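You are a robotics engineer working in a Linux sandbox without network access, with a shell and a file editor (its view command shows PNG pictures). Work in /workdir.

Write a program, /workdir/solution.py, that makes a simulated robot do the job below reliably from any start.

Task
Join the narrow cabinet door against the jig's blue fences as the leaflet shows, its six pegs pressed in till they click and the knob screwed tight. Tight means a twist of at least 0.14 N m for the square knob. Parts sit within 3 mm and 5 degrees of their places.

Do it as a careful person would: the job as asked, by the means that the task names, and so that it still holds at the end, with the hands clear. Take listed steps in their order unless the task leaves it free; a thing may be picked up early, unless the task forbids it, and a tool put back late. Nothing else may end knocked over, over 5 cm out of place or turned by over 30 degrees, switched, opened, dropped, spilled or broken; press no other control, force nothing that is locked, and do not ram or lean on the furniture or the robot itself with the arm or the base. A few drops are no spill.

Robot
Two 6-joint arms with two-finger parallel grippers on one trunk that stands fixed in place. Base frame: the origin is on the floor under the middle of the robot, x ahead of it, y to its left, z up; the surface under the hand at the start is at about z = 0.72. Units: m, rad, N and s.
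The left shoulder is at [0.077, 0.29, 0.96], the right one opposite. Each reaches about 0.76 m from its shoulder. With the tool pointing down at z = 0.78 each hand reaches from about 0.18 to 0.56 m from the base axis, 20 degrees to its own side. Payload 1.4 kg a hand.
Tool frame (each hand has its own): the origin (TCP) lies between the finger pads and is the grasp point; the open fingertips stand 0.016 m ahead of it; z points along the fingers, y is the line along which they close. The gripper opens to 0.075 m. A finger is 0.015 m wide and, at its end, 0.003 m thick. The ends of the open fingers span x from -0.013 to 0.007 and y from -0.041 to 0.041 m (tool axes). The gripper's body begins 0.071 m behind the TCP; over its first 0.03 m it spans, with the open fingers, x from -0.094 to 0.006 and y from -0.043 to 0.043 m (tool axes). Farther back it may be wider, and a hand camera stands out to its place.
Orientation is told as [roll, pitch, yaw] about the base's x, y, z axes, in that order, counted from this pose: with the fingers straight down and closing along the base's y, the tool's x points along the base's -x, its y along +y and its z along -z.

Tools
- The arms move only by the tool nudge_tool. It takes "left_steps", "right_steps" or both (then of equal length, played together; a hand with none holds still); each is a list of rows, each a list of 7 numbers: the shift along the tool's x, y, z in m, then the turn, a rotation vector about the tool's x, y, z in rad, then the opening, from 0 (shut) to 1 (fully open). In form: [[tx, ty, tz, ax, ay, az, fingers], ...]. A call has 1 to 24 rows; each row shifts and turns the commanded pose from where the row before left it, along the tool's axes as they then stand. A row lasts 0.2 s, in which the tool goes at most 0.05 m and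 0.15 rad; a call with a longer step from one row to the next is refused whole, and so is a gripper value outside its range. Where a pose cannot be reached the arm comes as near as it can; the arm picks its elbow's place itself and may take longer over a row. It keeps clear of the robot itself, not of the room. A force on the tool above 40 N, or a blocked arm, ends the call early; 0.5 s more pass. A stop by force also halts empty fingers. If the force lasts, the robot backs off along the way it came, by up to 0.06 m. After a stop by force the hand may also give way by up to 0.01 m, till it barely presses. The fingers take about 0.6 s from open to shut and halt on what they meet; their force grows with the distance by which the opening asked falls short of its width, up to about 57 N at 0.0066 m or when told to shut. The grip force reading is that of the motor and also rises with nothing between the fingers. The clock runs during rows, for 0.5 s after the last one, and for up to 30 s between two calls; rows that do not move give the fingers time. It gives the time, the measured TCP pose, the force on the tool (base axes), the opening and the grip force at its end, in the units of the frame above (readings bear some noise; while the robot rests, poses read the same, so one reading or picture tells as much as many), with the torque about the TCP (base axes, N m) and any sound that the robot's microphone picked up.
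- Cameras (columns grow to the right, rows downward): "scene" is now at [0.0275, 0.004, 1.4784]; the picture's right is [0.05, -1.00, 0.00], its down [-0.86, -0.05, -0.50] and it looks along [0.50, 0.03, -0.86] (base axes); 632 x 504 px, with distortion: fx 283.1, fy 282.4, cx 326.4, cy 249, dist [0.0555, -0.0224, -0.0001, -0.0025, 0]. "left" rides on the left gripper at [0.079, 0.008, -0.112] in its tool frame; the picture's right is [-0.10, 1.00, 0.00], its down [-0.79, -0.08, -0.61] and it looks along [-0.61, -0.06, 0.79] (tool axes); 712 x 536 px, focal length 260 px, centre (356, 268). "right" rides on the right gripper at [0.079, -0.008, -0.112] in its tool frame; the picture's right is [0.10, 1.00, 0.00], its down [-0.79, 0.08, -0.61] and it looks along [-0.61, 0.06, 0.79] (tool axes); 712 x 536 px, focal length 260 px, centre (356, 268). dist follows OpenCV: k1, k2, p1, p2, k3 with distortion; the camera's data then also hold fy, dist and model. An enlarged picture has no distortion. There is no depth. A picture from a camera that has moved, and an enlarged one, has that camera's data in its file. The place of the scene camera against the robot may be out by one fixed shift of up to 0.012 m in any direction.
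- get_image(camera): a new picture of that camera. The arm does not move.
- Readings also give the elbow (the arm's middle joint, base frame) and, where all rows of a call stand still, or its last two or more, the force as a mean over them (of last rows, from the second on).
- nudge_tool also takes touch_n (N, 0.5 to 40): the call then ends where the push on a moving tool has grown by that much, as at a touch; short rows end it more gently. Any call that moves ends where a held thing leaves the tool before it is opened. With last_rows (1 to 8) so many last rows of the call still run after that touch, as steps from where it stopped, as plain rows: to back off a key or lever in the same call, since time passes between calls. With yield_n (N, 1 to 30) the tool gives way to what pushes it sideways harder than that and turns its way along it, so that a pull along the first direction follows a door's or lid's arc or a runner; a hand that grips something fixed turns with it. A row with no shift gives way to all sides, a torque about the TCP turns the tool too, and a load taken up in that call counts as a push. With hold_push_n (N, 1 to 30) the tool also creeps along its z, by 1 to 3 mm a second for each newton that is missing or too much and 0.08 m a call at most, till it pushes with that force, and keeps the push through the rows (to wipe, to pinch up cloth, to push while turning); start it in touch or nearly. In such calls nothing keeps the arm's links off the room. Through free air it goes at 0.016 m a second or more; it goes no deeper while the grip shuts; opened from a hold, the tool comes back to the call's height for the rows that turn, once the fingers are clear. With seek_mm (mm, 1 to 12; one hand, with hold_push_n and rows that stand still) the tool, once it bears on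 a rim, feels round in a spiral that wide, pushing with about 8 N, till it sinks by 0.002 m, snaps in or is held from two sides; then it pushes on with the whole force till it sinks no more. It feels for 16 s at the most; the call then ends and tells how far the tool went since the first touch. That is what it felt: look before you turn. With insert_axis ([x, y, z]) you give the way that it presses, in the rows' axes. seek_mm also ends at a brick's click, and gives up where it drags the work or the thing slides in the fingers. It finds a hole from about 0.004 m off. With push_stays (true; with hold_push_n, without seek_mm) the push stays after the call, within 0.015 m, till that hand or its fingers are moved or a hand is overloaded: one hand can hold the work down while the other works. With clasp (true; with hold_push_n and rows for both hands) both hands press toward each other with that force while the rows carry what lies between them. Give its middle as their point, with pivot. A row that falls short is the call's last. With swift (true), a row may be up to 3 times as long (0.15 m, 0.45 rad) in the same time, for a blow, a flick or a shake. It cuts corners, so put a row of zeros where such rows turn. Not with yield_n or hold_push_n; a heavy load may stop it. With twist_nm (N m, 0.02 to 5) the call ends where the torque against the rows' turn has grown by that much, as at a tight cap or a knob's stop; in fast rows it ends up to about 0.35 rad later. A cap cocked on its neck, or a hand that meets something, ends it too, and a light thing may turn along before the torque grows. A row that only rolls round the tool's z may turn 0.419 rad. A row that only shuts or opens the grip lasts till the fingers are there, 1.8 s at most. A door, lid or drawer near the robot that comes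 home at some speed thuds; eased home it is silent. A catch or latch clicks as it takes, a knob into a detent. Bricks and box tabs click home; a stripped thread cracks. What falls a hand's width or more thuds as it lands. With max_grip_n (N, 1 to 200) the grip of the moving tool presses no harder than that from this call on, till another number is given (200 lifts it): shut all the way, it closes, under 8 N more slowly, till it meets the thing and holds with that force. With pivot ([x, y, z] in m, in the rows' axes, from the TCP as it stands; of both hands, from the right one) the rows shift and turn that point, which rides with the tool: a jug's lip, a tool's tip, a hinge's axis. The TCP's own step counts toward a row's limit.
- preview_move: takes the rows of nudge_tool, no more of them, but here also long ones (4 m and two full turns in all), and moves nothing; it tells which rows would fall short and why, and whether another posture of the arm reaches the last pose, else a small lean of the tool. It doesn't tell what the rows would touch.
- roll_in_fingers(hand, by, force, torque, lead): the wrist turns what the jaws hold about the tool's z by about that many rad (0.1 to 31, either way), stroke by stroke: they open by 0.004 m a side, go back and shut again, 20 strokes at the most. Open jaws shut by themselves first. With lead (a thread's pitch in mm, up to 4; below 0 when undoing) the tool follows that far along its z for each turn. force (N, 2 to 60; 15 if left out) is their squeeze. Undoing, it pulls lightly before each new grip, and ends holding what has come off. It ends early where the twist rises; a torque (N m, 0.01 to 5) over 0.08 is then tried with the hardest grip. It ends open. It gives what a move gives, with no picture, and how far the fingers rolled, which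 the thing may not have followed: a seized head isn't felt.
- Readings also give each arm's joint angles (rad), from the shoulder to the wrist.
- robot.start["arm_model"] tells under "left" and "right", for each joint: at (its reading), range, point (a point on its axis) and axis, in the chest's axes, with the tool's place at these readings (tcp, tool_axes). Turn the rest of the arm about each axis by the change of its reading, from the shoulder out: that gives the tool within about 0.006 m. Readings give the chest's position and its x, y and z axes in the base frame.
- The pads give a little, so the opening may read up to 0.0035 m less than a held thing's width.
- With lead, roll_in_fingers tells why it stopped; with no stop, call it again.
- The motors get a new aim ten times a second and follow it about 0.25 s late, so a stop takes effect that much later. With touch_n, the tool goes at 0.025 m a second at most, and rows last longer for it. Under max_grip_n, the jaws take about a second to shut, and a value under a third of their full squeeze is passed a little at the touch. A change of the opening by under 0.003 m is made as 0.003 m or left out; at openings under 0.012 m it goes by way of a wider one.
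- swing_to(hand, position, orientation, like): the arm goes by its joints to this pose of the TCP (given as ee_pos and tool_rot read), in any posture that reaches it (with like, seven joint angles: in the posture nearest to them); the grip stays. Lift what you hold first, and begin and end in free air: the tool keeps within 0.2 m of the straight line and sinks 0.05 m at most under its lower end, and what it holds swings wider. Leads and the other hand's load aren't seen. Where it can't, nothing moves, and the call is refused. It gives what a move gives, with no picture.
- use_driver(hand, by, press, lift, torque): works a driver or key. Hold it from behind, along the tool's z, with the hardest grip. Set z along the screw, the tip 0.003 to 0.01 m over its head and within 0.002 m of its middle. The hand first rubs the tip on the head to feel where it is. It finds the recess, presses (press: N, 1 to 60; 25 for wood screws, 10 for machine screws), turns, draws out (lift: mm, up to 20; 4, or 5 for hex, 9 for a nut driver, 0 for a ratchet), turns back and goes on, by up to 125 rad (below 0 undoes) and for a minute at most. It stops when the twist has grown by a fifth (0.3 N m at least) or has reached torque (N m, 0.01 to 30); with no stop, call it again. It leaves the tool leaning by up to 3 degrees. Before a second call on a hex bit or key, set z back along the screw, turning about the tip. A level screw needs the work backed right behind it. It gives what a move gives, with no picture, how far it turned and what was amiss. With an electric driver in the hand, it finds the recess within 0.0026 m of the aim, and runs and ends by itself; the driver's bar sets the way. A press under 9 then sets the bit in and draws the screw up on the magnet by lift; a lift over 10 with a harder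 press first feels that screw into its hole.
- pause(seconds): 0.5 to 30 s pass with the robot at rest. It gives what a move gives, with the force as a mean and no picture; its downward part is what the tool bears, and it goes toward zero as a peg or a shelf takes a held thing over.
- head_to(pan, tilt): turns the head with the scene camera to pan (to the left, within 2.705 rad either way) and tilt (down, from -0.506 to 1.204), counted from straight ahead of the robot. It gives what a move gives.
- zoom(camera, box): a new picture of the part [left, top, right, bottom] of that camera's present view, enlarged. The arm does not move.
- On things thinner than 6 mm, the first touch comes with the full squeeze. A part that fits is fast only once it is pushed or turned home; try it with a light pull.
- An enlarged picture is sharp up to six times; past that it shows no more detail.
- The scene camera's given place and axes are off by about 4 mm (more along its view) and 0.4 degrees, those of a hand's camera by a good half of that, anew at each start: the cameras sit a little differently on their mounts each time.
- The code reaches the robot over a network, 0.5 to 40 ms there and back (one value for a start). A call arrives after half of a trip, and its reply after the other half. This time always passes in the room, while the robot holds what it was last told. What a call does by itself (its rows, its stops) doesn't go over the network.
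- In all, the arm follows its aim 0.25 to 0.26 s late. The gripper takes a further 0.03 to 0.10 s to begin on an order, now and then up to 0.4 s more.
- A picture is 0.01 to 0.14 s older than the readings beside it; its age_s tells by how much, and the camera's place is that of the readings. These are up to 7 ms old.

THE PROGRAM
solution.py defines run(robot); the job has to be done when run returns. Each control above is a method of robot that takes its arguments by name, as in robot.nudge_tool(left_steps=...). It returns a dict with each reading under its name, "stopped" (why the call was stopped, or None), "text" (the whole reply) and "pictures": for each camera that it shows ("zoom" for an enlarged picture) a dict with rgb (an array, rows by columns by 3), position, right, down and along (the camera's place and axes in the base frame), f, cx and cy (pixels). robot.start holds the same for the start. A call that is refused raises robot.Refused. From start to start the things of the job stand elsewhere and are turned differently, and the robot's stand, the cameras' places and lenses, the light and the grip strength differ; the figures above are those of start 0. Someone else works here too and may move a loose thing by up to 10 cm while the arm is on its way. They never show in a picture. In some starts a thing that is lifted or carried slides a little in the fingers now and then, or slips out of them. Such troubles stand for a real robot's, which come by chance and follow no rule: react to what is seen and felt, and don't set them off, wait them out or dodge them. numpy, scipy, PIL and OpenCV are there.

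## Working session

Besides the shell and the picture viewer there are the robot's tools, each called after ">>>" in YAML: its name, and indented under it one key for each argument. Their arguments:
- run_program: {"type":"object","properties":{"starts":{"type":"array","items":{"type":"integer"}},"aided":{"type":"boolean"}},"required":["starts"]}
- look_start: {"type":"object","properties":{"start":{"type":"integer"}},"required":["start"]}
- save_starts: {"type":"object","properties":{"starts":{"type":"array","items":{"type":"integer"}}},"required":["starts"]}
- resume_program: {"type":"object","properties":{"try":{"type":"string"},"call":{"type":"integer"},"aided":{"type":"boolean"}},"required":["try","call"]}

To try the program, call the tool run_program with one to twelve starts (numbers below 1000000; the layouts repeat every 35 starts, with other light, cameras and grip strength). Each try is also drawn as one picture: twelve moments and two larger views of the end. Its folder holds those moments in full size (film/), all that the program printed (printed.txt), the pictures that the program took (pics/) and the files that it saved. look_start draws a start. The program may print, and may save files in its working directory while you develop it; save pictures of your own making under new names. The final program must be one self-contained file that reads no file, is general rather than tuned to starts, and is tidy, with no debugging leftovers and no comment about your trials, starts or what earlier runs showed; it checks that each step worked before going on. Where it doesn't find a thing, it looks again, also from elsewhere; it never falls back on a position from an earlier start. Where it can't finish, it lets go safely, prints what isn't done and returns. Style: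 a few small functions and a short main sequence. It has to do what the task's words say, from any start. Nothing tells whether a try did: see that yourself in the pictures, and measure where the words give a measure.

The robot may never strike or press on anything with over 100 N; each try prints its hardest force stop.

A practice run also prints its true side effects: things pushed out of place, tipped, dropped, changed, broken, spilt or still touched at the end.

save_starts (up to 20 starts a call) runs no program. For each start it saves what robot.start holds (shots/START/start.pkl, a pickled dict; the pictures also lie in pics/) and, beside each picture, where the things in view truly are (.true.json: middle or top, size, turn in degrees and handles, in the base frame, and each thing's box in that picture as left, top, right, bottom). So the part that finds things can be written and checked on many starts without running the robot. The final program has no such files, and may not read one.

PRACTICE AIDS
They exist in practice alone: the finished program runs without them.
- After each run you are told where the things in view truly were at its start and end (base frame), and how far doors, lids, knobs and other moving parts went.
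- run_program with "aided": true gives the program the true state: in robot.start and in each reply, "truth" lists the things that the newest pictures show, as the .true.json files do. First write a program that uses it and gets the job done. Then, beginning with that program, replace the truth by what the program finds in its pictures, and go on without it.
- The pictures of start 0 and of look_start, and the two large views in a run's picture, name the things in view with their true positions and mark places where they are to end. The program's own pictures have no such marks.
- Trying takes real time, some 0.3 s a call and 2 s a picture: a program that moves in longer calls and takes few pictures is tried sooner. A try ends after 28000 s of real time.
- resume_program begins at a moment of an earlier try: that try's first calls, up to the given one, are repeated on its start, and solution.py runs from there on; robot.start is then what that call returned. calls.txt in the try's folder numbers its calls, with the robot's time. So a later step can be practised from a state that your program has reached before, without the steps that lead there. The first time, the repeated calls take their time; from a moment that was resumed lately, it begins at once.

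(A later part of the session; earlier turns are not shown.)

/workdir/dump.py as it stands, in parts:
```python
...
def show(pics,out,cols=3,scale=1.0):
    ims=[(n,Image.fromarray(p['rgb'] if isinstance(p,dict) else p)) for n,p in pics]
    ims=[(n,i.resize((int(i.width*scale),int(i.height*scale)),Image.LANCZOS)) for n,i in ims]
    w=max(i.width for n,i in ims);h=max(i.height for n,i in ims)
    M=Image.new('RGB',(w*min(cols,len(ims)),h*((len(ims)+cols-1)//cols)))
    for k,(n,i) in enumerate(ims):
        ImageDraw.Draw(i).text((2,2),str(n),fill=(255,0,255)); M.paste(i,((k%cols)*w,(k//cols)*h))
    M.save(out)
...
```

```bash
cd /workdir; cat src/10_shapes.py src/20_fit.py
```

```text
# ---------------------------------------------------------------- shapes

def box(x0, x1, y0, y1, z0, z1):
    return np.array(list(itertools.product((x0, x1), (y0, y1), (z0, z1))), float)


def slab(half_x, half_y, z0, z1):
    return box(-half_x, half_x, -half_y, half_y, z0, z1)


def ring(radius, z, x=0.0, y=0.0, corners=16):
    a = np.arange(corners) * 2 * np.pi / corners
    return np.c_[x + radius * np.cos(a), y + radius * np.sin(a), np.full(corners, z)]


def lathe(*profile):
    return np.vstack([ring(radius, z, corners=20) for radius, z in profile])


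class Shape:
    """Convex solids and circles drawn on them, with points along every edge that a picture may show."""

    def __init__(self, solids, circles=(), step=2.0, floor=-np.inf):
        self.planes, edges = [], []
        for corners in solids:
            hull = ConvexHull(corners)
            self.planes.append(np.unique(hull.equations.round(5), axis=0) * (1, 1, 1, 0.001))
            faces = hull.equations[:, :3]
            for i, k in itertools.product(range(len(faces)), range(3)):
                j = hull.neighbors[i, k]
                if j > i and faces[i] @ faces[j] < 0.9995:
                    edges.append((*corners[np.delete(hull.simplices[i], k)], faces[i], faces[j]))
        for circle in circles:
            edges += [(a, b, UP, -UP) for a, b in zip(circle, np.roll(circle, 1, 0))]
        samples = []
        for a, b, one, other in edges:
            count = max(1, round(norm(b - a) / step))
            if max(a[2], b[2]) > floor:
                samples += [((a + (b - a) * (k + 0.5) / count) / 1000, (b - a) / norm(b - a), one, other)
                            for k in range(count)]
        self.points, self.tangents, self.one, self.other = np.array(samples).transpose(1, 0, 2)
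        self.creases = (self.one * self.other).sum(1) < 0.85
        self.corners = np.vstack(solids) / 1000
        self.radius = norm(self.corners).max()

    def outline(self, eye):
        """Which points lie on a crease or on the silhouette, seen from the eye."""
        rays = eye - self.points
        one, other = (rays * self.one).sum(1) > 0, (rays * self.other).sum(1) > 0
        return (one != other) | (self.creases & one)

    def hides(self, points, eye):
        hidden = np.zeros(len(points), bool)
        for planes in self.planes:
            near = points @ planes[:, :3].T + planes[:, 3] + 2e-4
            rise = planes[:, :3] @ eye + planes[:, 3] + 2e-4 - near
            t = -near / np.where(np.abs(rise) < 1e-12, 1e-12, rise)
            hidden |= np.where(rise < 0, t, 0).max(1).clip(0) < np.where(rise >= 0, t, 1).min(1).clip(max=1)
        return hidden

    def distance(self, points):
        """A lower bound on how far the points are from the shape; below zero inside."""
        return np.min([(points @ planes[:, :3].T + planes[:, 3]).max(-1) for planes in self.planes], 0)


RAIL_SOLIDS = [slab(23, 20, 0, 19), np.vstack([slab(41.5, 14, 6.2, 12.8), slab(45.2, 10.4, 7.6, 11.4)])]
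RAIL_HOLES = [ring(3.3, 12.8, x) for x in (-35, 35)]
SHAPES = {
    "jig": Shape([box(-165, 20, -350, 24, 0, 12), box(0, 20, -350, 24, 12, 24.3), box(-165, 0, 0, 24, 12, 24.3)],
                 [ring(4, 24.3, x, y) for x, y in ((11, 13), (11, -165), (11, -335), (-144.5, 13))], step=4),
    "stile": Shape([slab(21, 165, 0, 19)], [ring(3.3, 19, -9, y) for y in (-145, 0, 145)], step=3, floor=0),
    "rail": Shape(RAIL_SOLIDS, RAIL_HOLES, floor=0),
    "knob rail": Shape(RAIL_SOLIDS + [lathe((2, 19), (2, 30), (1.2, 31))], RAIL_HOLES, floor=0),
    "panel": Shape([np.vstack([slab(27, 52, 6.5, 12.8), slab(29, 50, 8, 11.5)]),
                    np.vstack([slab(19, 47.6, 12.8, 12.8), slab(11.6, 39.7, 18.7, 19)])]),
    "knob": Shape([slab(14.8, 14.8, 17, 24.8), lathe((10, 0), (10, 2), (5, 5)), lathe((4.5, 5), (4.5, 17))],
                  step=1.5),
    "holder": Shape([slab(45, 66, 0, 18)], step=3, floor=0),
    "peg": Shape([lathe((7, -5), (7, 3.3), (6.2, 4.4), (3, 5)), lathe((1.7, -17), (3, -14.6), (3, -5))], step=1),
}


class Thing:
    def __init__(self, kind, T, shape=None):
        self.kind, self.pose, self.shape = kind, T, shape or SHAPES[kind]
        self.match = 0.0

    @property
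    def place(self):
        return self.pose[:3, 3]


FINGER = Shape([np.vstack([box(-2, 7, -0.5, 3.5, 17, 17), box(-15, 8, -0.5, 9, -1, -1)]),
                np.vstack([box(-15, 8, -0.5, 9, -1, -1), box(-75, 8, -0.5, 40, -62, -62)])])
PALM = Shape([box(-96, 9, -62, 62, -200, -56)])


def gripper_things(tool, width):
    """The fingers and the palm, as things that hide others."""
    mirror = np.diag([1.0, -1, 1, 1])
    return [Thing("palm", tool, PALM)] + [Thing("finger", tool @ side @ pose((0, width / 2, 0)), FINGER)
                                          for side in (np.eye(4), mirror)]


# ---------------------------------------------------------------- matching shapes to pictures

class Picture:
    def __init__(self, data):
        self.rgb, self.f, self.centre = data["rgb"], data["f"], np.array([data["cx"], data["cy"]])
        self.size = np.array(self.rgb.shape[1::-1])
        self.told = pose(data["position"],
                         Rotation.from_matrix(np.c_[data["right"], data["down"], data["along"]]).as_matrix())
        self.tone = cv2.GaussianBlur(np.log(self.rgb.astype(np.float32) + 25), (0, 0), 0.9)

    def pixels(self, camera, points):
        seen = apply(inverse(camera), points)
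        return seen[..., :2] / seen[..., 2:].clip(0.005) * self.f + self.centre

    def within(self, pixels, margin=3):
        return ((pixels > margin) & (pixels < self.size - 1 - margin)).all(-1)

    def edge_distances(self):
        """For each of eight directions, how many pixels it is to the next edge that faces about that way."""
        dx, dy = (cv2.Sobel(self.tone, cv2.CV_32F, *order) for order in ((1, 0), (0, 1)))
        channel = (dx ** 2 + dy ** 2).argmax(2)[..., None]
        dx, dy = (np.take_along_axis(d, channel, 2)[..., 0] for d in (dx, dy))
        edges = cv2.Canny((dx * 1000).astype(np.int16), (dy * 1000).astype(np.int16), 120, 240, L2gradient=True) > 0
        angle = np.arctan2(dy, dx)
        return np.array([cv2.distanceTransform(
            np.uint8(~(edges & (np.abs(wrap(angle - k * np.pi / 8, np.pi)) < 0.36))), cv2.DIST_L2, 3)
            for k in range(8)])

    def find_edges(self, pixels, normals, reach):
        """How far along its normal each pixel lies from the likeliest edge, and how strong that edge is."""
        steps = np.arange(-reach - 2.0, reach + 3)
        line = pixels[:, None] + normals[:, None] * steps[:, None]
        along = normals[:, None, ::-1] * (1, -1)
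        profile = sum(cv2.remap(self.tone, (line + along * k).astype(np.float32), None, cv2.INTER_LINEAR,
                                borderMode=cv2.BORDER_REPLICATE) for k in (-1.5, 0, 1.5)) / 3
        slope = norm(profile[:, 2:] - profile[:, :-2]) / 2
        before, here, after = slope[:, :-2], slope[:, 1:-1], slope[:, 2:]
        merit = np.sqrt(here) * (here > before) * (here >= after) * np.exp(-0.8 * (steps[2:-2] / reach) ** 2)
        best = np.arange(len(pixels)), merit.argmax(1)
        bend = np.minimum(before[best] - 2 * here[best] + after[best], -1e-9)
        return steps[2:-2][best[1]] + ((before[best] - after[best]) / bend / 2).clip(-1, 1), here[best] * (merit[best] > 0)


def spread(*sigmas):
    """A square root of a twist's covariance, without the directions that are fixed."""
    return np.diag(sigmas)[:, np.array(sigmas) > 0]


def sliding(shift, angle):
    return spread(shift, shift, 0, 0, 0, angle)


FIXED = np.zeros((6, 0))


class Fit:
    """Moves a camera and some things, each within its spread, till their edges lie on those in the pictures.

    The camera sits at `mount` on a carrier; `loose` pairs things with spreads; `cover` only hides edges.
    """

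    def __init__(self, pictures, carrier, mount, doubt, loose, cover=()):
        self.pictures, self.mount, self.cover = pictures, mount, list(cover)
        self.things = [thing for thing, _ in loose]
        self.starts = [carrier] + [thing.pose for thing in self.things]
        self.roots = [doubt] + [root for _, root in loose]
        ends = np.cumsum([0] + [root.shape[1] for root in self.roots])
        self.spans = [slice(a, b) for a, b in zip(ends, ends[1:])]
        self.guess = np.zeros(ends[-1])
        self.information = np.eye(ends[-1])
        self.matches = [0.0] * len(self.things)

    def poses(self):
        return [twisted(T, root @ self.guess[span]) for T, root, span in zip(self.starts, self.roots, self.spans)]

    def visible(self):
        carrier, *poses = self.poses()
        eye = (carrier @ self.mount)[:3, 3]
        blockers = [(t.shape, T) for t, T in zip(self.things, poses)] + [(t.shape, t.pose) for t in self.cover]
        result = []
        for thing, T in zip(self.things, poses):
            chosen = np.flatnonzero(thing.shape.outline(apply(inverse(T), eye)))
            for shape, at in blockers:
                back = np.linalg.inv(at)
                chosen = chosen[~shape.hides(apply(back @ T, thing.shape.points[chosen]), apply(back, eye))]
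            result.append(chosen)
        return result

    def project(self, picture, visible):
        """Pixels, normals, sizes of a mm in pixels, owners and derivatives by the guess of the edge points."""
        carrier, *poses = self.poses()
        camera, parts = carrier @ self.mount, []
        for k, (thing, T, chosen) in enumerate(zip(self.things, poses, visible)):
            points = apply(T, thing.shape.points[chosen])
            seen = apply(inverse(camera), points)
            depth = seen[:, 2:].clip(0.005)
            by_place = (camera[:3, :2].T - (seen[:, :2] / depth)[..., None] * camera[:3, 2]) * (picture.f / depth)[..., None]
            tangents = np.einsum("nij,nj->ni", by_place, thing.shape.tangents[chosen] @ T[:3, :3].T)
            slope = np.zeros((len(points), 2, len(self.guess)))
            for index, origin, sign in ((0, carrier, -1), (k + 1, T, 1)):
                by_turn = np.cross((points - origin[:3, 3])[:, None], by_place)
                slope[..., self.spans[index]] = sign * np.concatenate([by_place, by_turn], 2) @ self.roots[index]
            pixels = picture.pixels(camera, points)
            keep = picture.within(pixels) & (seen[:, 2] > 0.02) & (norm(tangents) > 0.25 * picture.f / depth[:, 0])
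            normals = tangents[:, ::-1] * (1, -1) / norm(tangents).clip(1e-9)[:, None]
            parts.append([a[keep] for a in (pixels, normals, picture.f / depth[:, 0] / 1000, np.full(len(keep), k), slope)])
        return [np.concatenate(column) for column in zip(*parts)]

    def search(self, tries=1200):
        """Annealed random search over the whole spread, in the first picture."""
        picture = self.pictures[0]
        pixels, normals, _, owner, slope = self.project(picture, self.visible())
        if len(pixels) < 10:
            return self
        share = np.bincount(owner)[owner] ** -0.5
        some = RANDOM.choice(len(pixels), min(300, len(pixels)), replace=False, p=share / share.sum())
        pixels, normals, slope = pixels[some], normals[some], slope[some]
        facing = np.round(np.arctan2(normals[:, 1], normals[:, 0]) * 8 / np.pi).astype(int) % 8
        distances = picture.edge_distances()
        across = np.einsum("ni,nik->nk", normals, slope)
        stiffness = across.T @ across / len(across)
        guesses = RANDOM.normal(size=(tries, len(self.guess))) * 1.3
        guesses[0] = self.guess
        for blur in np.geomspace(max(3.0, np.trace(stiffness) ** 0.5 / 2.5), 2, 9):
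            moved = pixels + ((guesses - self.guess) @ slope.reshape(-1, len(self.guess)).T).reshape(tries, -1, 2)
            column, row = moved.clip(0, picture.size - 1).round().astype(int).transpose(2, 0, 1)
            closeness = np.exp(-0.5 * (distances[facing, row, column] / blur) ** 2).mean(1)
            score = 70 * closeness - 0.5 * (guesses ** 2).sum(1)
            best = guesses[score.argmax()]
            odds = np.exp((score - score.max()) / 2.5)
            step = np.linalg.cholesky(np.linalg.inv(4 * np.eye(len(best)) + 1.5 * stiffness / blur ** 2))
            guesses = guesses[RANDOM.choice(tries, tries, p=odds / odds.sum())] + RANDOM.normal(size=guesses.shape) @ step.T
            guesses[0] = best
        self.guess = best
        return self

    def refine(self, reaches=(7, 5, 4, 3, 3)):
        """Robust least squares on the nearest edges; also tells how much of each thing lies on an edge."""
        for count, reach in enumerate(reaches):
            if count % 2 == 0:
                visible = self.visible()
            rows = []
            for picture in self.pictures:
                pixels, normals, scale, owner, slope = self.project(picture, visible)
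                if len(pixels):
                    offset, strength = picture.find_edges(pixels, normals, reach)
                    rows.append((offset, strength, np.hypot(0.5, 0.15 * scale), owner, np.einsum("ni,nik->nk", normals, slope)))
            if not rows:
                return self
            offset, strength, noise, owner, slope = (np.concatenate(column) for column in zip(*rows))
            trust = ((strength - 0.012) / 0.025).clip(0, 1)
            change = np.zeros_like(self.guess)
            for _ in range(4):
                miss = offset - slope @ change
                weight = trust / (noise ** 2 + miss ** 2 * (3 / reach) ** 2) / 8
                self.information = np.eye(len(change)) + slope.T @ (slope * weight[:, None])
                change = np.linalg.solve(self.information, slope.T @ (weight * offset) - self.guess)
            self.guess = self.guess + change
        on_edge = (strength > 0.018) & (np.abs(offset - slope @ change) < 2 * noise)
        self.matches = [on_edge[owner == k].sum() / max(20, (owner == k).sum()) for k in range(len(self.things))]
        self.counts = np.bincount(owner, on_edge, len(self.things))
        return self

    def keep(self):
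        """Gives the things their fitted poses and returns the carrier's."""
        carrier, *poses = self.poses()
        for thing, T, match in zip(self.things, poses, self.matches):
            thing.pose, thing.match = T, match
        return carrier
```

```bash
cd /workdir; cat dev.py kin.py lib0.py dump.py mont.py; cat solution.py
```

```text
import glob,pickle,sys,time,os
import numpy as np
np.set_printoptions(precision=2,suppress=True,linewidth=200)
for f in sorted(glob.glob('/workdir/src/[0-8]*.py')): exec(compile(open(f).read(),f,'exec'))
from dump import show
def overlay(fit,k=0):
    pic=fit.pictures[k]; im=pic.rgb.copy(); u=fit.project(pic,fit.visible())[0]
    for w in u: cv2.circle(im,(int(w[0]*16),int(w[1]*16)),12,(255,0,0),-1,cv2.LINE_AA,4)
    return im
KIND={'door stile':('stile',90),'door rail':('rail',90),'knob rail':('knob rail',90),'raised panel':('panel',90),'square knob':('knob',0),'peg holder':('holder',90)}
def from_truth(truth):
    out=[]
    for t in truth:
        if t['name'] in KIND:
            k,a=KIND[t['name']]; out.append(Thing(k,flat(*t['centre'][:2],round(t['foot_top_z'][0],3),(t['yaw']+a)*DEG)))
    return out
def read_pose(r,h): return pose(r[h+'_ee_pos'],Rotation.from_euler('xyz',r[h+'_tool_rot']).as_matrix()@FINGERS_DOWN)
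import numpy as np
from scipy.spatial.transform import Rotation as Rot
R0=np.diag([-1.,1,-1])
def rot(rpy): return Rot.from_euler('xyz',rpy).as_matrix()@R0
def rpy(R): return Rot.from_matrix(R@R0).as_euler('xyz')
def rv(v): return Rot.from_rotvec(v).as_matrix()
def logR(R): return Rot.from_matrix(R).as_rotvec()
class Kin:
    def __init__(s,start,hand):
        m=start['arm_model'][hand]; k=[0,1,3,4,5,6]
        s.at=np.array(m['at'])[k]; s.rng=np.array(m['range'])[k]
        s.pt=np.array(m['point'])[k]+start['chest position']; s.ax=np.array(m['axis'])[k]
        s.ax/=np.linalg.norm(s.ax,axis=1)[:,None]
        s.tcp=np.array(m['tcp'])+start['chest position']; s.R=Rot.from_matrix(np.array(m['tool_axes']).T).as_matrix()
    def fk(s,q):
        R=np.eye(3);t=np.zeros(3);P=[];A=[]
        for i in range(6):
            P.append(R@s.pt[i]+t);A.append(R@s.ax[i])
            Ri=rv(s.ax[i]*(q[i]-s.at[i])); t=t+R@(s.pt[i]-Ri@s.pt[i]); R=R@Ri
        p=R@s.tcp+t; P=np.array(P);A=np.array(A)
        J=np.vstack([np.cross(A,p-P).T,A.T])
        return p,R@s.R,J,P
    def ik(s,p,R,q=None):
        q=(s.at if q is None else q).copy()
        for it in range(60):
            p1,R1,J,_=s.fk(q); e=np.r_[p-p1,0.2*logR(R@R1.T)]
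            if np.linalg.norm(e)<1e-5: break
            J=J.copy();J[3:]*=0.2
            d=np.linalg.solve(J.T@J+1e-5*np.eye(6),J.T@e); d*=min(1,0.4/np.abs(d).max())
            q=np.clip(q+d,s.rng[:,0],s.rng[:,1])
        return q,np.linalg.norm(e)
def toolR(yaw,tilt): return rv([0,0,yaw])@rv([0,-tilt,0])@R0
def pix(p,P):
    d=np.array(P,float)-p["position"]
    return np.array([p["cx"]+p["f"]*(d@p["right"])/(d@p["along"]), p["cy"]+p["f"]*(d@p["down"])/(d@p["along"])])
def zoomat(robot,cam,p,P,k):
    h,w=p["rgb"].shape[:2]; c=pix(p,P); a=np.array([w,h])/k/2
    c=np.clip(c,a,np.array([w,h])-a)
    return robot.zoom(camera=cam,box=[float(v) for v in np.r_[c-a,c+a]])["pictures"]["zoom"]
def swing(robot,hand,p,R):
    robot.swing_to(hand=hand,position=[float(v) for v in p],orientation=[float(v) for v in rpy(R)])
    return robot.pause(seconds=0.5)
import sys,pickle
from PIL import Image, ImageDraw
def show(pics,out,cols=3,scale=1.0):
    ims=[(n,Image.fromarray(p['rgb'] if isinstance(p,dict) else p)) for n,p in pics]
    ims=[(n,i.resize((int(i.width*scale),int(i.height*scale)),Image.LANCZOS)) for n,i in ims]
    w=max(i.width for n,i in ims);h=max(i.height for n,i in ims)
    M=Image.new('RGB',(w*min(cols,len(ims)),h*((len(ims)+cols-1)//cols)))
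    for k,(n,i) in enumerate(ims):
        ImageDraw.Draw(i).text((2,2),str(n),fill=(255,0,255)); M.paste(i,((k%cols)*w,(k//cols)*h))
    M.save(out)
if __name__=='__main__':
    o=pickle.load(open(sys.argv[1],'rb'))
    show([(n,o[n]) for n in sys.argv[5:]],sys.argv[2],int(sys.argv[3]),float(sys.argv[4]))
import sys
from PIL import Image, ImageDraw
def mont(files, out, cols=2, scale=1.0, label=True):
    ims=[Image.open(f).convert('RGB') for f in files]
    ims=[i.resize((int(i.width*scale),int(i.height*scale)),Image.LANCZOS) for i in ims]
    w=max(i.width for i in ims);h=max(i.height for i in ims)
    rows=(len(ims)+cols-1)//cols
    M=Image.new('RGB',(w*cols,h*rows))
    for k,i in enumerate(ims):
        if label: ImageDraw.Draw(i).text((2,2),'/'.join(files[k].split('/')[-3::2]),fill=(255,255,0))
        M.paste(i,((k%cols)*w,(k//cols)*h))
    M.save(out)
if __name__=='__main__':
    mont(sys.argv[4:],sys.argv[1],int(sys.argv[2]),float(sys.argv[3]))
import numpy as np
from scipy.spatial.transform import Rotation as Rot
R0=np.diag([-1.,1,-1])
def rot(rpy): return Rot.from_euler('xyz',rpy).as_matrix()@R0
def rpy(R): return Rot.from_matrix(R@R0).as_euler('xyz')
def rv(v): return Rot.from_rotvec(v).as_matrix()
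def logR(R): return Rot.from_matrix(R).as_rotvec()
class Kin:
    def __init__(s,start,hand):
        m=start['arm_model'][hand]; k=[0,1,3,4,5,6]
        s.at=np.array(m['at'])[k]; s.rng=np.array(m['range'])[k]
        s.pt=np.array(m['point'])[k]+start['chest position']; s.ax=np.array(m['axis'])[k]
        s.ax/=np.linalg.norm(s.ax,axis=1)[:,None]
        s.tcp=np.array(m['tcp'])+start['chest position']; s.R=Rot.from_matrix(np.array(m['tool_axes']).T).as_matrix()
    def fk(s,q):
        R=np.eye(3);t=np.zeros(3);P=[];A=[]
        for i in range(6):
            P.append(R@s.pt[i]+t);A.append(R@s.ax[i])
            Ri=rv(s.ax[i]*(q[i]-s.at[i])); t=t+R@(s.pt[i]-Ri@s.pt[i]); R=R@Ri
        p=R@s.tcp+t; P=np.array(P);A=np.array(A)
        J=np.vstack([np.cross(A,p-P).T,A.T])
        return p,R@s.R,J,P
    def ik(s,p,R,q=None):
        q=(s.at if q is None else q).copy()
        for it in range(60):
            p1,R1,J,_=s.fk(q); e=np.r_[p-p1,0.2*logR(R@R1.T)]
            if np.linalg.norm(e)<1e-5: break
            J=J.copy();J[3:]*=0.2
            d=np.linalg.solve(J.T@J+1e-5*np.eye(6),J.T@e); d*=min(1,0.4/np.abs(d).max())
            q=np.clip(q+d,s.rng[:,0],s.rng[:,1])
        return q,np.linalg.norm(e)
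def toolR(yaw,tilt): return rv([0,0,yaw])@rv([0,-tilt,0])@R0
def pix(p,P):
    d=np.array(P,float)-p["position"]
    return np.array([p["cx"]+p["f"]*(d@p["right"])/(d@p["along"]), p["cy"]+p["f"]*(d@p["down"])/(d@p["along"])])
def zoomat(robot,cam,p,P,k):
    h,w=p["rgb"].shape[:2]; c=pix(p,P); a=np.array([w,h])/k/2
    c=np.clip(c,a,np.array([w,h])-a)
    return robot.zoom(camera=cam,box=[float(v) for v in np.r_[c-a,c+a]])["pictures"]["zoom"]
def swing(robot,hand,p,R):
    robot.swing_to(hand=hand,position=[float(v) for v in p],orientation=[float(v) for v in rpy(R)])
    return robot.pause(seconds=0.5)
import pickle,time
def run(robot):
    out={"views":[],"start":{k:v for k,v in robot.start.items() if k!="pictures"}}
    d=np.radians; rng=np.random.default_rng(1); t0=time.time()
    park={"left":([0.15,0.55,1.02],toolR(0.9,0)),"right":([0.15,-0.55,1.02],toolR(-0.9,0))}
    for h in park: swing(robot,h,*park[h])
    robot.head_to(pan=0.0,tilt=1.04)
    r=robot.get_image(camera="scene"); p=r["pictures"]["scene"]; out["truth"]=r["truth"]; out["scene"]=p
    st=max((t for t in r["truth"] if t["name"]=="door stile"),key=lambda t:t["centre"][0])
    J=np.array(st["centre"])+[0.13,0,0]
    out["zooms"]=[zoomat(robot,"scene",p,J+[-0.07,y,0],3.5) for y in(-0.25,0,0.25)]
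    for h,sg in(("left",1),("right",-1)):
        K=Kin(robot.start,h); n=0
        while n<26:
            P=J+[rng.uniform(-0.2,0.0),rng.uniform(-0.2,0.2),rng.uniform(0.09,0.12)]
            az=np.arctan2(P[1]-0.3*sg,P[0]-0.06)
            R=toolR(az+rng.uniform(-1.7,1.7),d(rng.uniform(-40,45)))
            v=R@[-0.61,0,0.79]; c=P+R@[0.079,0,-0.112]; hit=c+v*(0.73-c[2])/min(v[2],-0.5)
            if abs(hit[0]-J[0])>0.15 or abs(hit[1]-J[1])>0.2: continue
            q,e=K.ik(P,R,np.array([0,0.6,1.6,0.6,1.57,0]))
            if e>1e-3 or q[2]<0.6 or K.fk(q)[3][5][0]>J[0]+0.05: continue
            try: r=swing(robot,h,P,R)
            except robot.Refused as e: continue
            n+=1
            pic=robot.get_image(camera=h)["pictures"][h]
            out["views"].append((h,{a:b for a,b in r.items() if a not in("pictures","truth")},pic,P,R))
        r=swing(robot,h,[J[0]-0.09,J[1]-0.0*sg if h=="left" else min(J[1]-0.08,-0.05),0.80],toolR(-sg*0.5,d(25)))
        out["fing_"+h]=robot.zoom(camera=h,box=[267,170,445,304])["pictures"]["zoom"]; out["fing_"+h]["r"]={a:b for a,b in r.items() if a not in("pictures","truth")}
        swing(robot,h,*park[h])
    try:
        # side view of the gripper from the head camera
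        r=swing(robot,"left",[0.30,-0.05,1.12],rv([0,-0.6,0])@np.array([[1.,0,0],[0,0,-1],[0,1,0]]))
        robot.nudge_tool(left_steps=[[0,0,0,0,0,0,0]]*4); r=robot.pause(seconds=0.5)
        out["side"]=zoomat(robot,"scene",p,[0.3,0.02,1.12],2.5); out["side2"]=zoomat(robot,"scene",p,[0.3,-0.04,1.12],6); out["side"]["r"]={a:b for a,b in r.items() if a not in("pictures","truth")}
    except robot.Refused as e: print(e)
    pickle.dump(out,open("out.pkl","wb")); print("real",time.time()-t0)
```

View /workdir/start0/pics/000_scene.png

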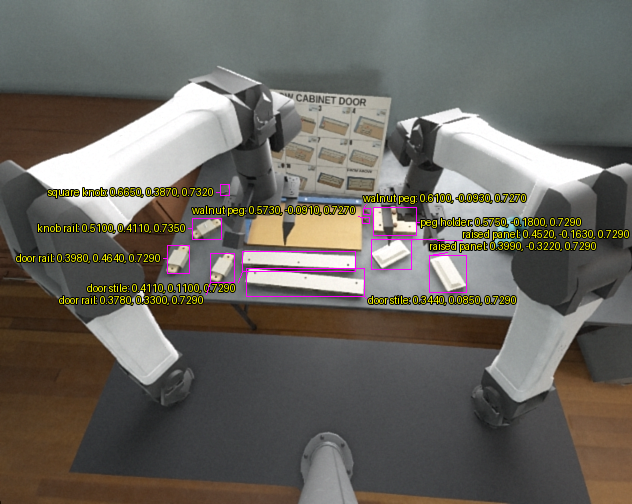

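```bash
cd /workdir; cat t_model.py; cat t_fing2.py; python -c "
import json
t=json.load(open('shots/0/pics/000_scene.true.json')) if __import__('os').path.exists('shots/0/pics/000_scene.true.json') else None
print(t)
"; ls shots/0 shots/0/pics
```

```text
from dev import *
from kin import Kin
def feats(K,q,qprev,T,which):
    p,R,J,P=K.fk(q); A=J[3:].T
    # gravity torques from rough point masses
    masses=[((P[1]+P[2])/2,1.3,1),((P[2]+P[3])/2,1.0,2),((P[3]+P[4])/2,0.45,3),(P[5],0.4,4),(p+R@[-0.044,0,-0.09],0.6,5)]
    tau=np.array([sum(m*9.81*np.cross(c-P[i],[0,0,-1])@A[i] for c,m,k in masses if k>=i) for i in range(6)])
    cols=[];sg=[];nm=[]
    def add(c,s,n): cols.append(c);sg.append(s);nm.append(n)
    for i in range(6): add(J[:,i],0.05,f'o{i}')
    for i in range(3):
        add(np.r_[R[:,i],0,0,0],0.003,f'mt{i}')
    for i in range(3):
        add(np.r_[np.cross(R[:,i],R@[-0.079,0,0.112]),R[:,i]],0.005,f'mr{i}')
    if 'b' in which:
        for i in range(3): add(np.eye(6)[i],0.01,f'b{i}')
        for i in range(2): add(np.r_[np.cross(np.eye(3)[i],p-P[0]),np.eye(3)[i]],0.02,f'br{i}')
    if 'g' in which:
        for i in range(1,5): add(J[:,i]*tau[i],0.02,f'g{i}')
    if 's' in which:
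        for i in range(3,5): add(J[:,i]*np.tanh(tau[i]/0.05),0.02,f's{i}')
    if 'h' in which:
        for i in range(6): add(J[:,i]*np.tanh((q-qprev)[i]/0.02),0.02,f'h{i}')
    if 'k' in which:
        for i in range(6): add(J[:,i]*(q-[0,.6,1.6,.6,1.57,0])[i],0.02,f'k{i}')
    if 'l' in which:
        for i in (1,2,3): d=P[i+1]-P[i]; add(np.r_[d/norm(d),0,0,0],0.002,f'l{i}')
    return np.array(cols).T,np.array(sg),nm,tau
for st in (0,3,7):
    start,res=pickle.load(open(f'tmp/views{st}.pkl','rb'))
    for h in ('left','right'):
        K=Kin(start,h); rr=[r for r in res if r[0]==h]
        for which in sys.argv[1:]:
            X=[];Y=[];qp=None;ta=[]
            for r in rr:
                q=r[1][[0,1,3,4,5,6]]
                if qp is not None and r[5]>0.7:
                    F,sg,nm,tau=feats(K,q,qp,r[2],which); X.append(F);Y.append(twist_to(r[2],r[3]));ta.append(tau)
                qp=q
            X=np.array(X);Y=np.array(Y);W=np.array([1/0.0005]*3+[1/0.002]*3)
            def solve(X,Y):
                A=(X*W[:,None]).reshape(-1,X.shape[2]);return np.linalg.solve(A.T@A+np.diag(sg**-2.),A.T@(Y*W).ravel())
            th=solve(X,Y); loo=np.array([Y[i]-X[i]@solve(np.delete(X,i,0),np.delete(Y,i,0)) for i in range(len(X))])
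            print(st,h,which,len(X),'loo',loo[:,:3].std(0)*1000,loo[:,3:].std(0)/DEG)
        print('   ',' '.join(f'{n}={t*1000:.1f}' for n,t in zip(nm,th)))
from dev import *
from scipy.optimize import minimize
M={'left':[],'right':[]}
for s in range(35):
    d=pickle.load(open(f'shots/{s}/start.pkl','rb'))
    for h in M: M[h].append(inverse(read_pose(d,h))@Picture(d['pictures'][h]).told)
NOM={}
for h in M:
    m=np.array(M[h]); NOM[h]=pose(m[:,:3,3].mean(0),Rotation.from_matrix(m[:,:3,:3]).mean().as_matrix())
    print(h,NOM[h][:3,3]*1000,m[:,:3,3].std(0)*1000,np.array([twist_to(NOM[h],x)[3:] for x in m]).std(0)*1000, Rotation.from_matrix(NOM[h][:3,:3]).as_rotvec()*1000)
def tips(v):
    xa,t,t2,xb,xd,yi=v
    one=np.array([[xa,yi+0.9,16],[xa,t-0.6,16],[xa,t,15.3],[xa,yi,15.3],[xb,yi,15.3],[xb,1.5,15.3],[6.3,yi,-4],[6.3,t2,-4],[xd,yi,-4],[xd,2,-4]])+[0,37.5,0]
    return Shape([one,one*[1,-1,1]],step=0.6,floor=-4)
pics=[]
for st in (0,3,7):
    o=pickle.load(open(f'runs/008_start{st}/out.pkl','rb'))
    for h in ('left','right'): pics.append((h,Picture(o['fing_'+h])))
def one(h,pic,sh,g=None):
    T=NOM[h]; f=Fit([pic],T,np.eye(4),spread(.0025,.0025,.0025,.004,.004,.004),[(Thing('tips',np.eye(4),sh),FIXED)])
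    if g is None: f.search().refine()
    else: f.guess=g.copy(); f.refine((4,3))
    return f
v=np.array([5.3,3,6.5,-1,-16,0.]); G=[one(h,p,tips(v)).guess for h,p in pics]
def cost(v):
    sh=tips(v);c=0
    for (h,p),g in zip(pics,G):
        f=one(h,p,sh,g);u,n,*_=f.project(p,f.visible());o,s=p.find_edges(u,n,4);c+=np.mean(np.minimum(o**2,4)*(s>0.02)+1.0*(s<=0.02))
    return c/6
r=minimize(lambda x:cost(np.r_[5.3,x,0]),v[1:5],method='Nelder-Mead',options=dict(maxfev=150,initial_simplex=v[1:5]+np.vstack([np.zeros(4),np.diag([.4,.6,2,3])])));print(r.x,r.fun)
sh=tips(np.r_[5.3,r.x,0]);ims=[]
for h,p in pics:
    f=one(h,p,sh);C=f.poses()[0]; err=NOM[h]@inverse(C); print(h,'tips seen at',-twist_to(np.eye(4),err)[:3]*-1000,twist_to(NOM[h],C)*1000,f.matches); ims.append((h,overlay(f)))
show(ims[:2],'tmp/a.png',2,1)
E=[]
for s in range(35):
    d=pickle.load(open(f'shots/{s}/start.pkl','rb'))
    for h in M:
        f=one(h,Picture(d['pictures'][h]),sh)
        if f.matches[0]>0.7:E.append(twist_to(NOM[h],f.poses()[0])*1000)
print(len(E),np.mean(E,0),np.std(E,0))
{'time_s': 0.0, 'things': [{'name': 'door stile', 'centre': [0.411, 0.11, 0.729], 'size': [0.33, 0.042, 0.019], 'yaw': -90.0, 'tilt': 0, 'foot_top_z': [0.72, 0.739], 'box': [242, 251, 355, 271]}, {'name': 'door stile', 'centre': [0.344, 0.085, 0.729], 'size': [0.33, 0.042, 0.019], 'yaw': 87.0, 'tilt': 0, 'foot_top_z': [0.72, 0.739], 'box': [246, 268, 364, 296]}, {'name': 'door rail', 'centre': [0.398, 0.464, 0.729], 'size': [0.04, 0.09, 0.019], 'yaw': -99.0, 'tilt': 0, 'foot_top_z': [0.72, 0.739], 'box': [167, 245, 189, 273]}, {'name': 'door rail', 'centre': [0.378, 0.33, 0.729], 'size': [0.04, 0.09, 0.019], 'yaw': -107.0, 'tilt': 0, 'foot_top_z': [0.72, 0.739], 'box': [210, 253, 234, 282]}, {'name': 'knob rail', 'centre':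 [0.51, 0.411, 0.735], 'size': [0.04, 0.09, 0.031], 'yaw': 42.0, 'tilt': 0, 'foot_top_z': [0.72, 0.751], 'box': [192, 218, 221, 239]}, {'name': 'raised panel', 'centre': [0.399, -0.322, 0.729], 'size': [0.104, 0.058, 0.019], 'yaw': -159.0, 'tilt': 0, 'foot_top_z': [0.72, 0.739], 'box': [429, 255, 466, 292]}, {'name': 'raised panel', 'centre': [0.452, -0.163, 0.729], 'size': [0.104, 0.058, 0.019], 'yaw': -57.0, 'tilt': 0, 'foot_top_z': [0.72, 0.739], 'box': [371, 239, 411, 269]}, {'name': 'walnut peg', 'centre': [0.573, -0.091, 0.727], 'size': [0.014, 0.014, 0.022], 'yaw': 126.0, 'tilt': 90, 'foot_top_z': [0.718, 0.735], 'box': [362, 217, 369, 223]}, {'name': 'walnut peg', 'centre': [0.55, -0.18, 0.737], 'size': [0.014, 0.014, 0.022], 'yaw': -90.0, 'tilt': 0, 'foot_top_z': [0.726, 0.748]}, {'name': 'walnut peg', 'centre': [0.497, -0.301, 0.727], 'size': [0.014, 0.014, 0.022], 'yaw': 64.0, 'tilt': 90, 'foot_top_z': [0.718, 0.735]}, {'name': 'walnut peg', 'centre': [0.61, -0.093, 0.727], 'size': [0.014, 0.014, 0.022], 'yaw': -129.0, 'tilt': 90, 'foot_top_z': [0.72, 0.734], 'box': [363, 208, 370, 214]}, {'name': 'walnut peg', 'centre': [0.6, -0.18, 0.737], 'size': [0.014, 0.014, 0.022], 'yaw': -90.0, 'tilt': 0, 'foot_top_z': [0.726, 0.748]}, {'name': 'walnut peg', 'centre': [0.6, -0.226, 0.737], 'size': [0.014, 0.014, 0.022], 'yaw': -90.0, 'tilt': 0, 'foot_top_z': [0.726, 0.748]}, {'name': 'square knob', 'centre': [0.665, 0.387, 0.732], 'size': [0.03, 0.03, 0.025], 'yaw': 21.0, 'tilt': 0, 'foot_top_z': [0.72, 0.745], 'box': [220, 184, 229, 195]}, {'name': 'peg holder', 'centre': [0.575, -0.18, 0.729], 'size': [0.132, 0.09, 0.018], 'yaw': -90.0, 'tilt': 0, 'foot_top_z': [0.72, 0.738], 'box': [373, 207, 416, 235]}]}
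shots/0:
pics
start.pkl

shots/0/pics:
000_left.json
000_left.png
000_left.true.json
000_right.json
000_right.png
000_right.true.json
000_scene.json
000_scene.png
000_scene.true.json
```

```bash
cd /workdir; python -c "
from dev import *
o=pickle.load(open('runs/004_start3/out.pkl','rb'))
print(type(o),len(o))
for r in o: 
    p=list(r['pictures'].values())[0]; print(p['rgb'].shape,p['f'],p['cx'],p['cy'],[k for k in p])
show([(i,list(r['pictures'].values())[0]) for i,r in enumerate(o[1:])],'tmp/a.png',3,1)
import json
d=pickle.load(open('shots/0/start.pkl','rb'))
print(json.dumps(d['arm_model']))
print(set(round(t['foot_top_z'][0],3) for s in range(35) for t in json.load(open(f'shots/{s}/pics/000_scene.true.json'))['things'] if 'stile' in t['name']))
"
```

```text
<class 'list'> 7
(504, 632, 3) 277.2 326.4 249.0 ['position', 'right', 'down', 'along', 'f', 'cx', 'cy', 'fy', 'dist', 'model', 'age_s', 'rgb']
(504, 632, 3) 1180.5 783.9 419.0 ['position', 'right', 'down', 'along', 'f', 'cx', 'cy', 'age_s', 'rgb']
(504, 632, 3) 1174.4 392.2 418.3 ['position', 'right', 'down', 'along', 'f', 'cx', 'cy', 'age_s', 'rgb']
(504, 632, 3) 1178.9 -27.6 419.1 ['position', 'right', 'down', 'along', 'f', 'cx', 'cy', 'age_s', 'rgb']
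(504, 632, 3) 1065.8 811.7 99.8 ['position', 'right', 'down', 'along', 'f', 'cx', 'cy', 'age_s', 'rgb']
(504, 632, 3) 1064.4 396.2 99.7 ['position', 'right', 'down', 'along', 'f', 'cx', 'cy', 'age_s', 'rgb']
(504, 632, 3) 1063.1 -49.7 99.9 ['position', 'right', 'down', 'along', 'f', 'cx', 'cy', 'age_s', 'rgb']
{"left": {"at": [0.51452, 0.23998, 0.0, 1.39504, 1.49941, 1.57778, 0.50649], "range": [[-2.58309, 3.01942], [-1.53589, 2.05949], [0.0, 0.0], [0.03491, 3.05433], [-1.53589, 1.53589], [0.03491, 3.10669], [-2.05949, 2.05949]], "point": [[0.06, 0.3, -0.0409], [0.0774, 0.2901, 0.0], [0.0774, 0.2901, 0.0], [0.132, 0.2593, 0.2564], [0.3482, 0.1371, 0.3006], [0.3831, 0.1174, 0.2269], [0.349, 0.1369, 0.1913]], "axis": [[0.0, 0.0, -1.0], [0.4921, 0.8706, 0.0], [0.0, 0.0, 0.0], [0.4921, 0.8706, 0.0], [0.4921, 0.8706, 0.0], [0.8705, -0.4921, 0.0072], [-0.0097, -0.0025, 1.0]], "slides": [false, false, false, false, false, false, false], "tcp": [0.3063, 0.1376, 0.0599], "tool_axes": [[-0.9999, 0.0079, -0.0097], [0.0079, 1.0, 0.0026], [0.0097, 0.0025, -1.0]]}, "right": {"at": [0.40003, 0.41172, 0.0, 1.47131, 1.25175, 1.56347, 0.3906], "range": [[-2.58309, 3.01942], [-1.53589, 2.05949], [0.0, 0.0], [0.03491, 3.05433], [-1.53589, 1.53589], [0.03491, 3.10669], [-2.05949, 2.05949]], "point": [[0.06, -0.3, -0.0409], [0.0784, -0.2922, 0.0], [0.0784, -0.2922, 0.0], [0.1757, -0.251, 0.2419], [0.4075, -0.1531, 0.2237], [0.4443, -0.1375, 0.15], [0.4081, -0.1526, 0.1145]], "axis": [[0.0, 0.0, 1.0], [-0.3894, 0.9211, 0.0], [0.0, 0.0, 0.0], [-0.3894, 0.9211, 0.0], [-0.3894, 0.9211, 0.0], [-0.9211, -0.3894, -0.0068], [0.0034, 0.0094, -1.0]], "slides": [false, false, false, false, false, false, false], "tcp": [0.3645, -0.1518, -0.0167], "tool_axes": [[-1.0, -0.0093, -0.0035], [-0.0093, 0.9999,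 0.0094], [0.0034, 0.0094, -1.0]]}}
{0.72}
```

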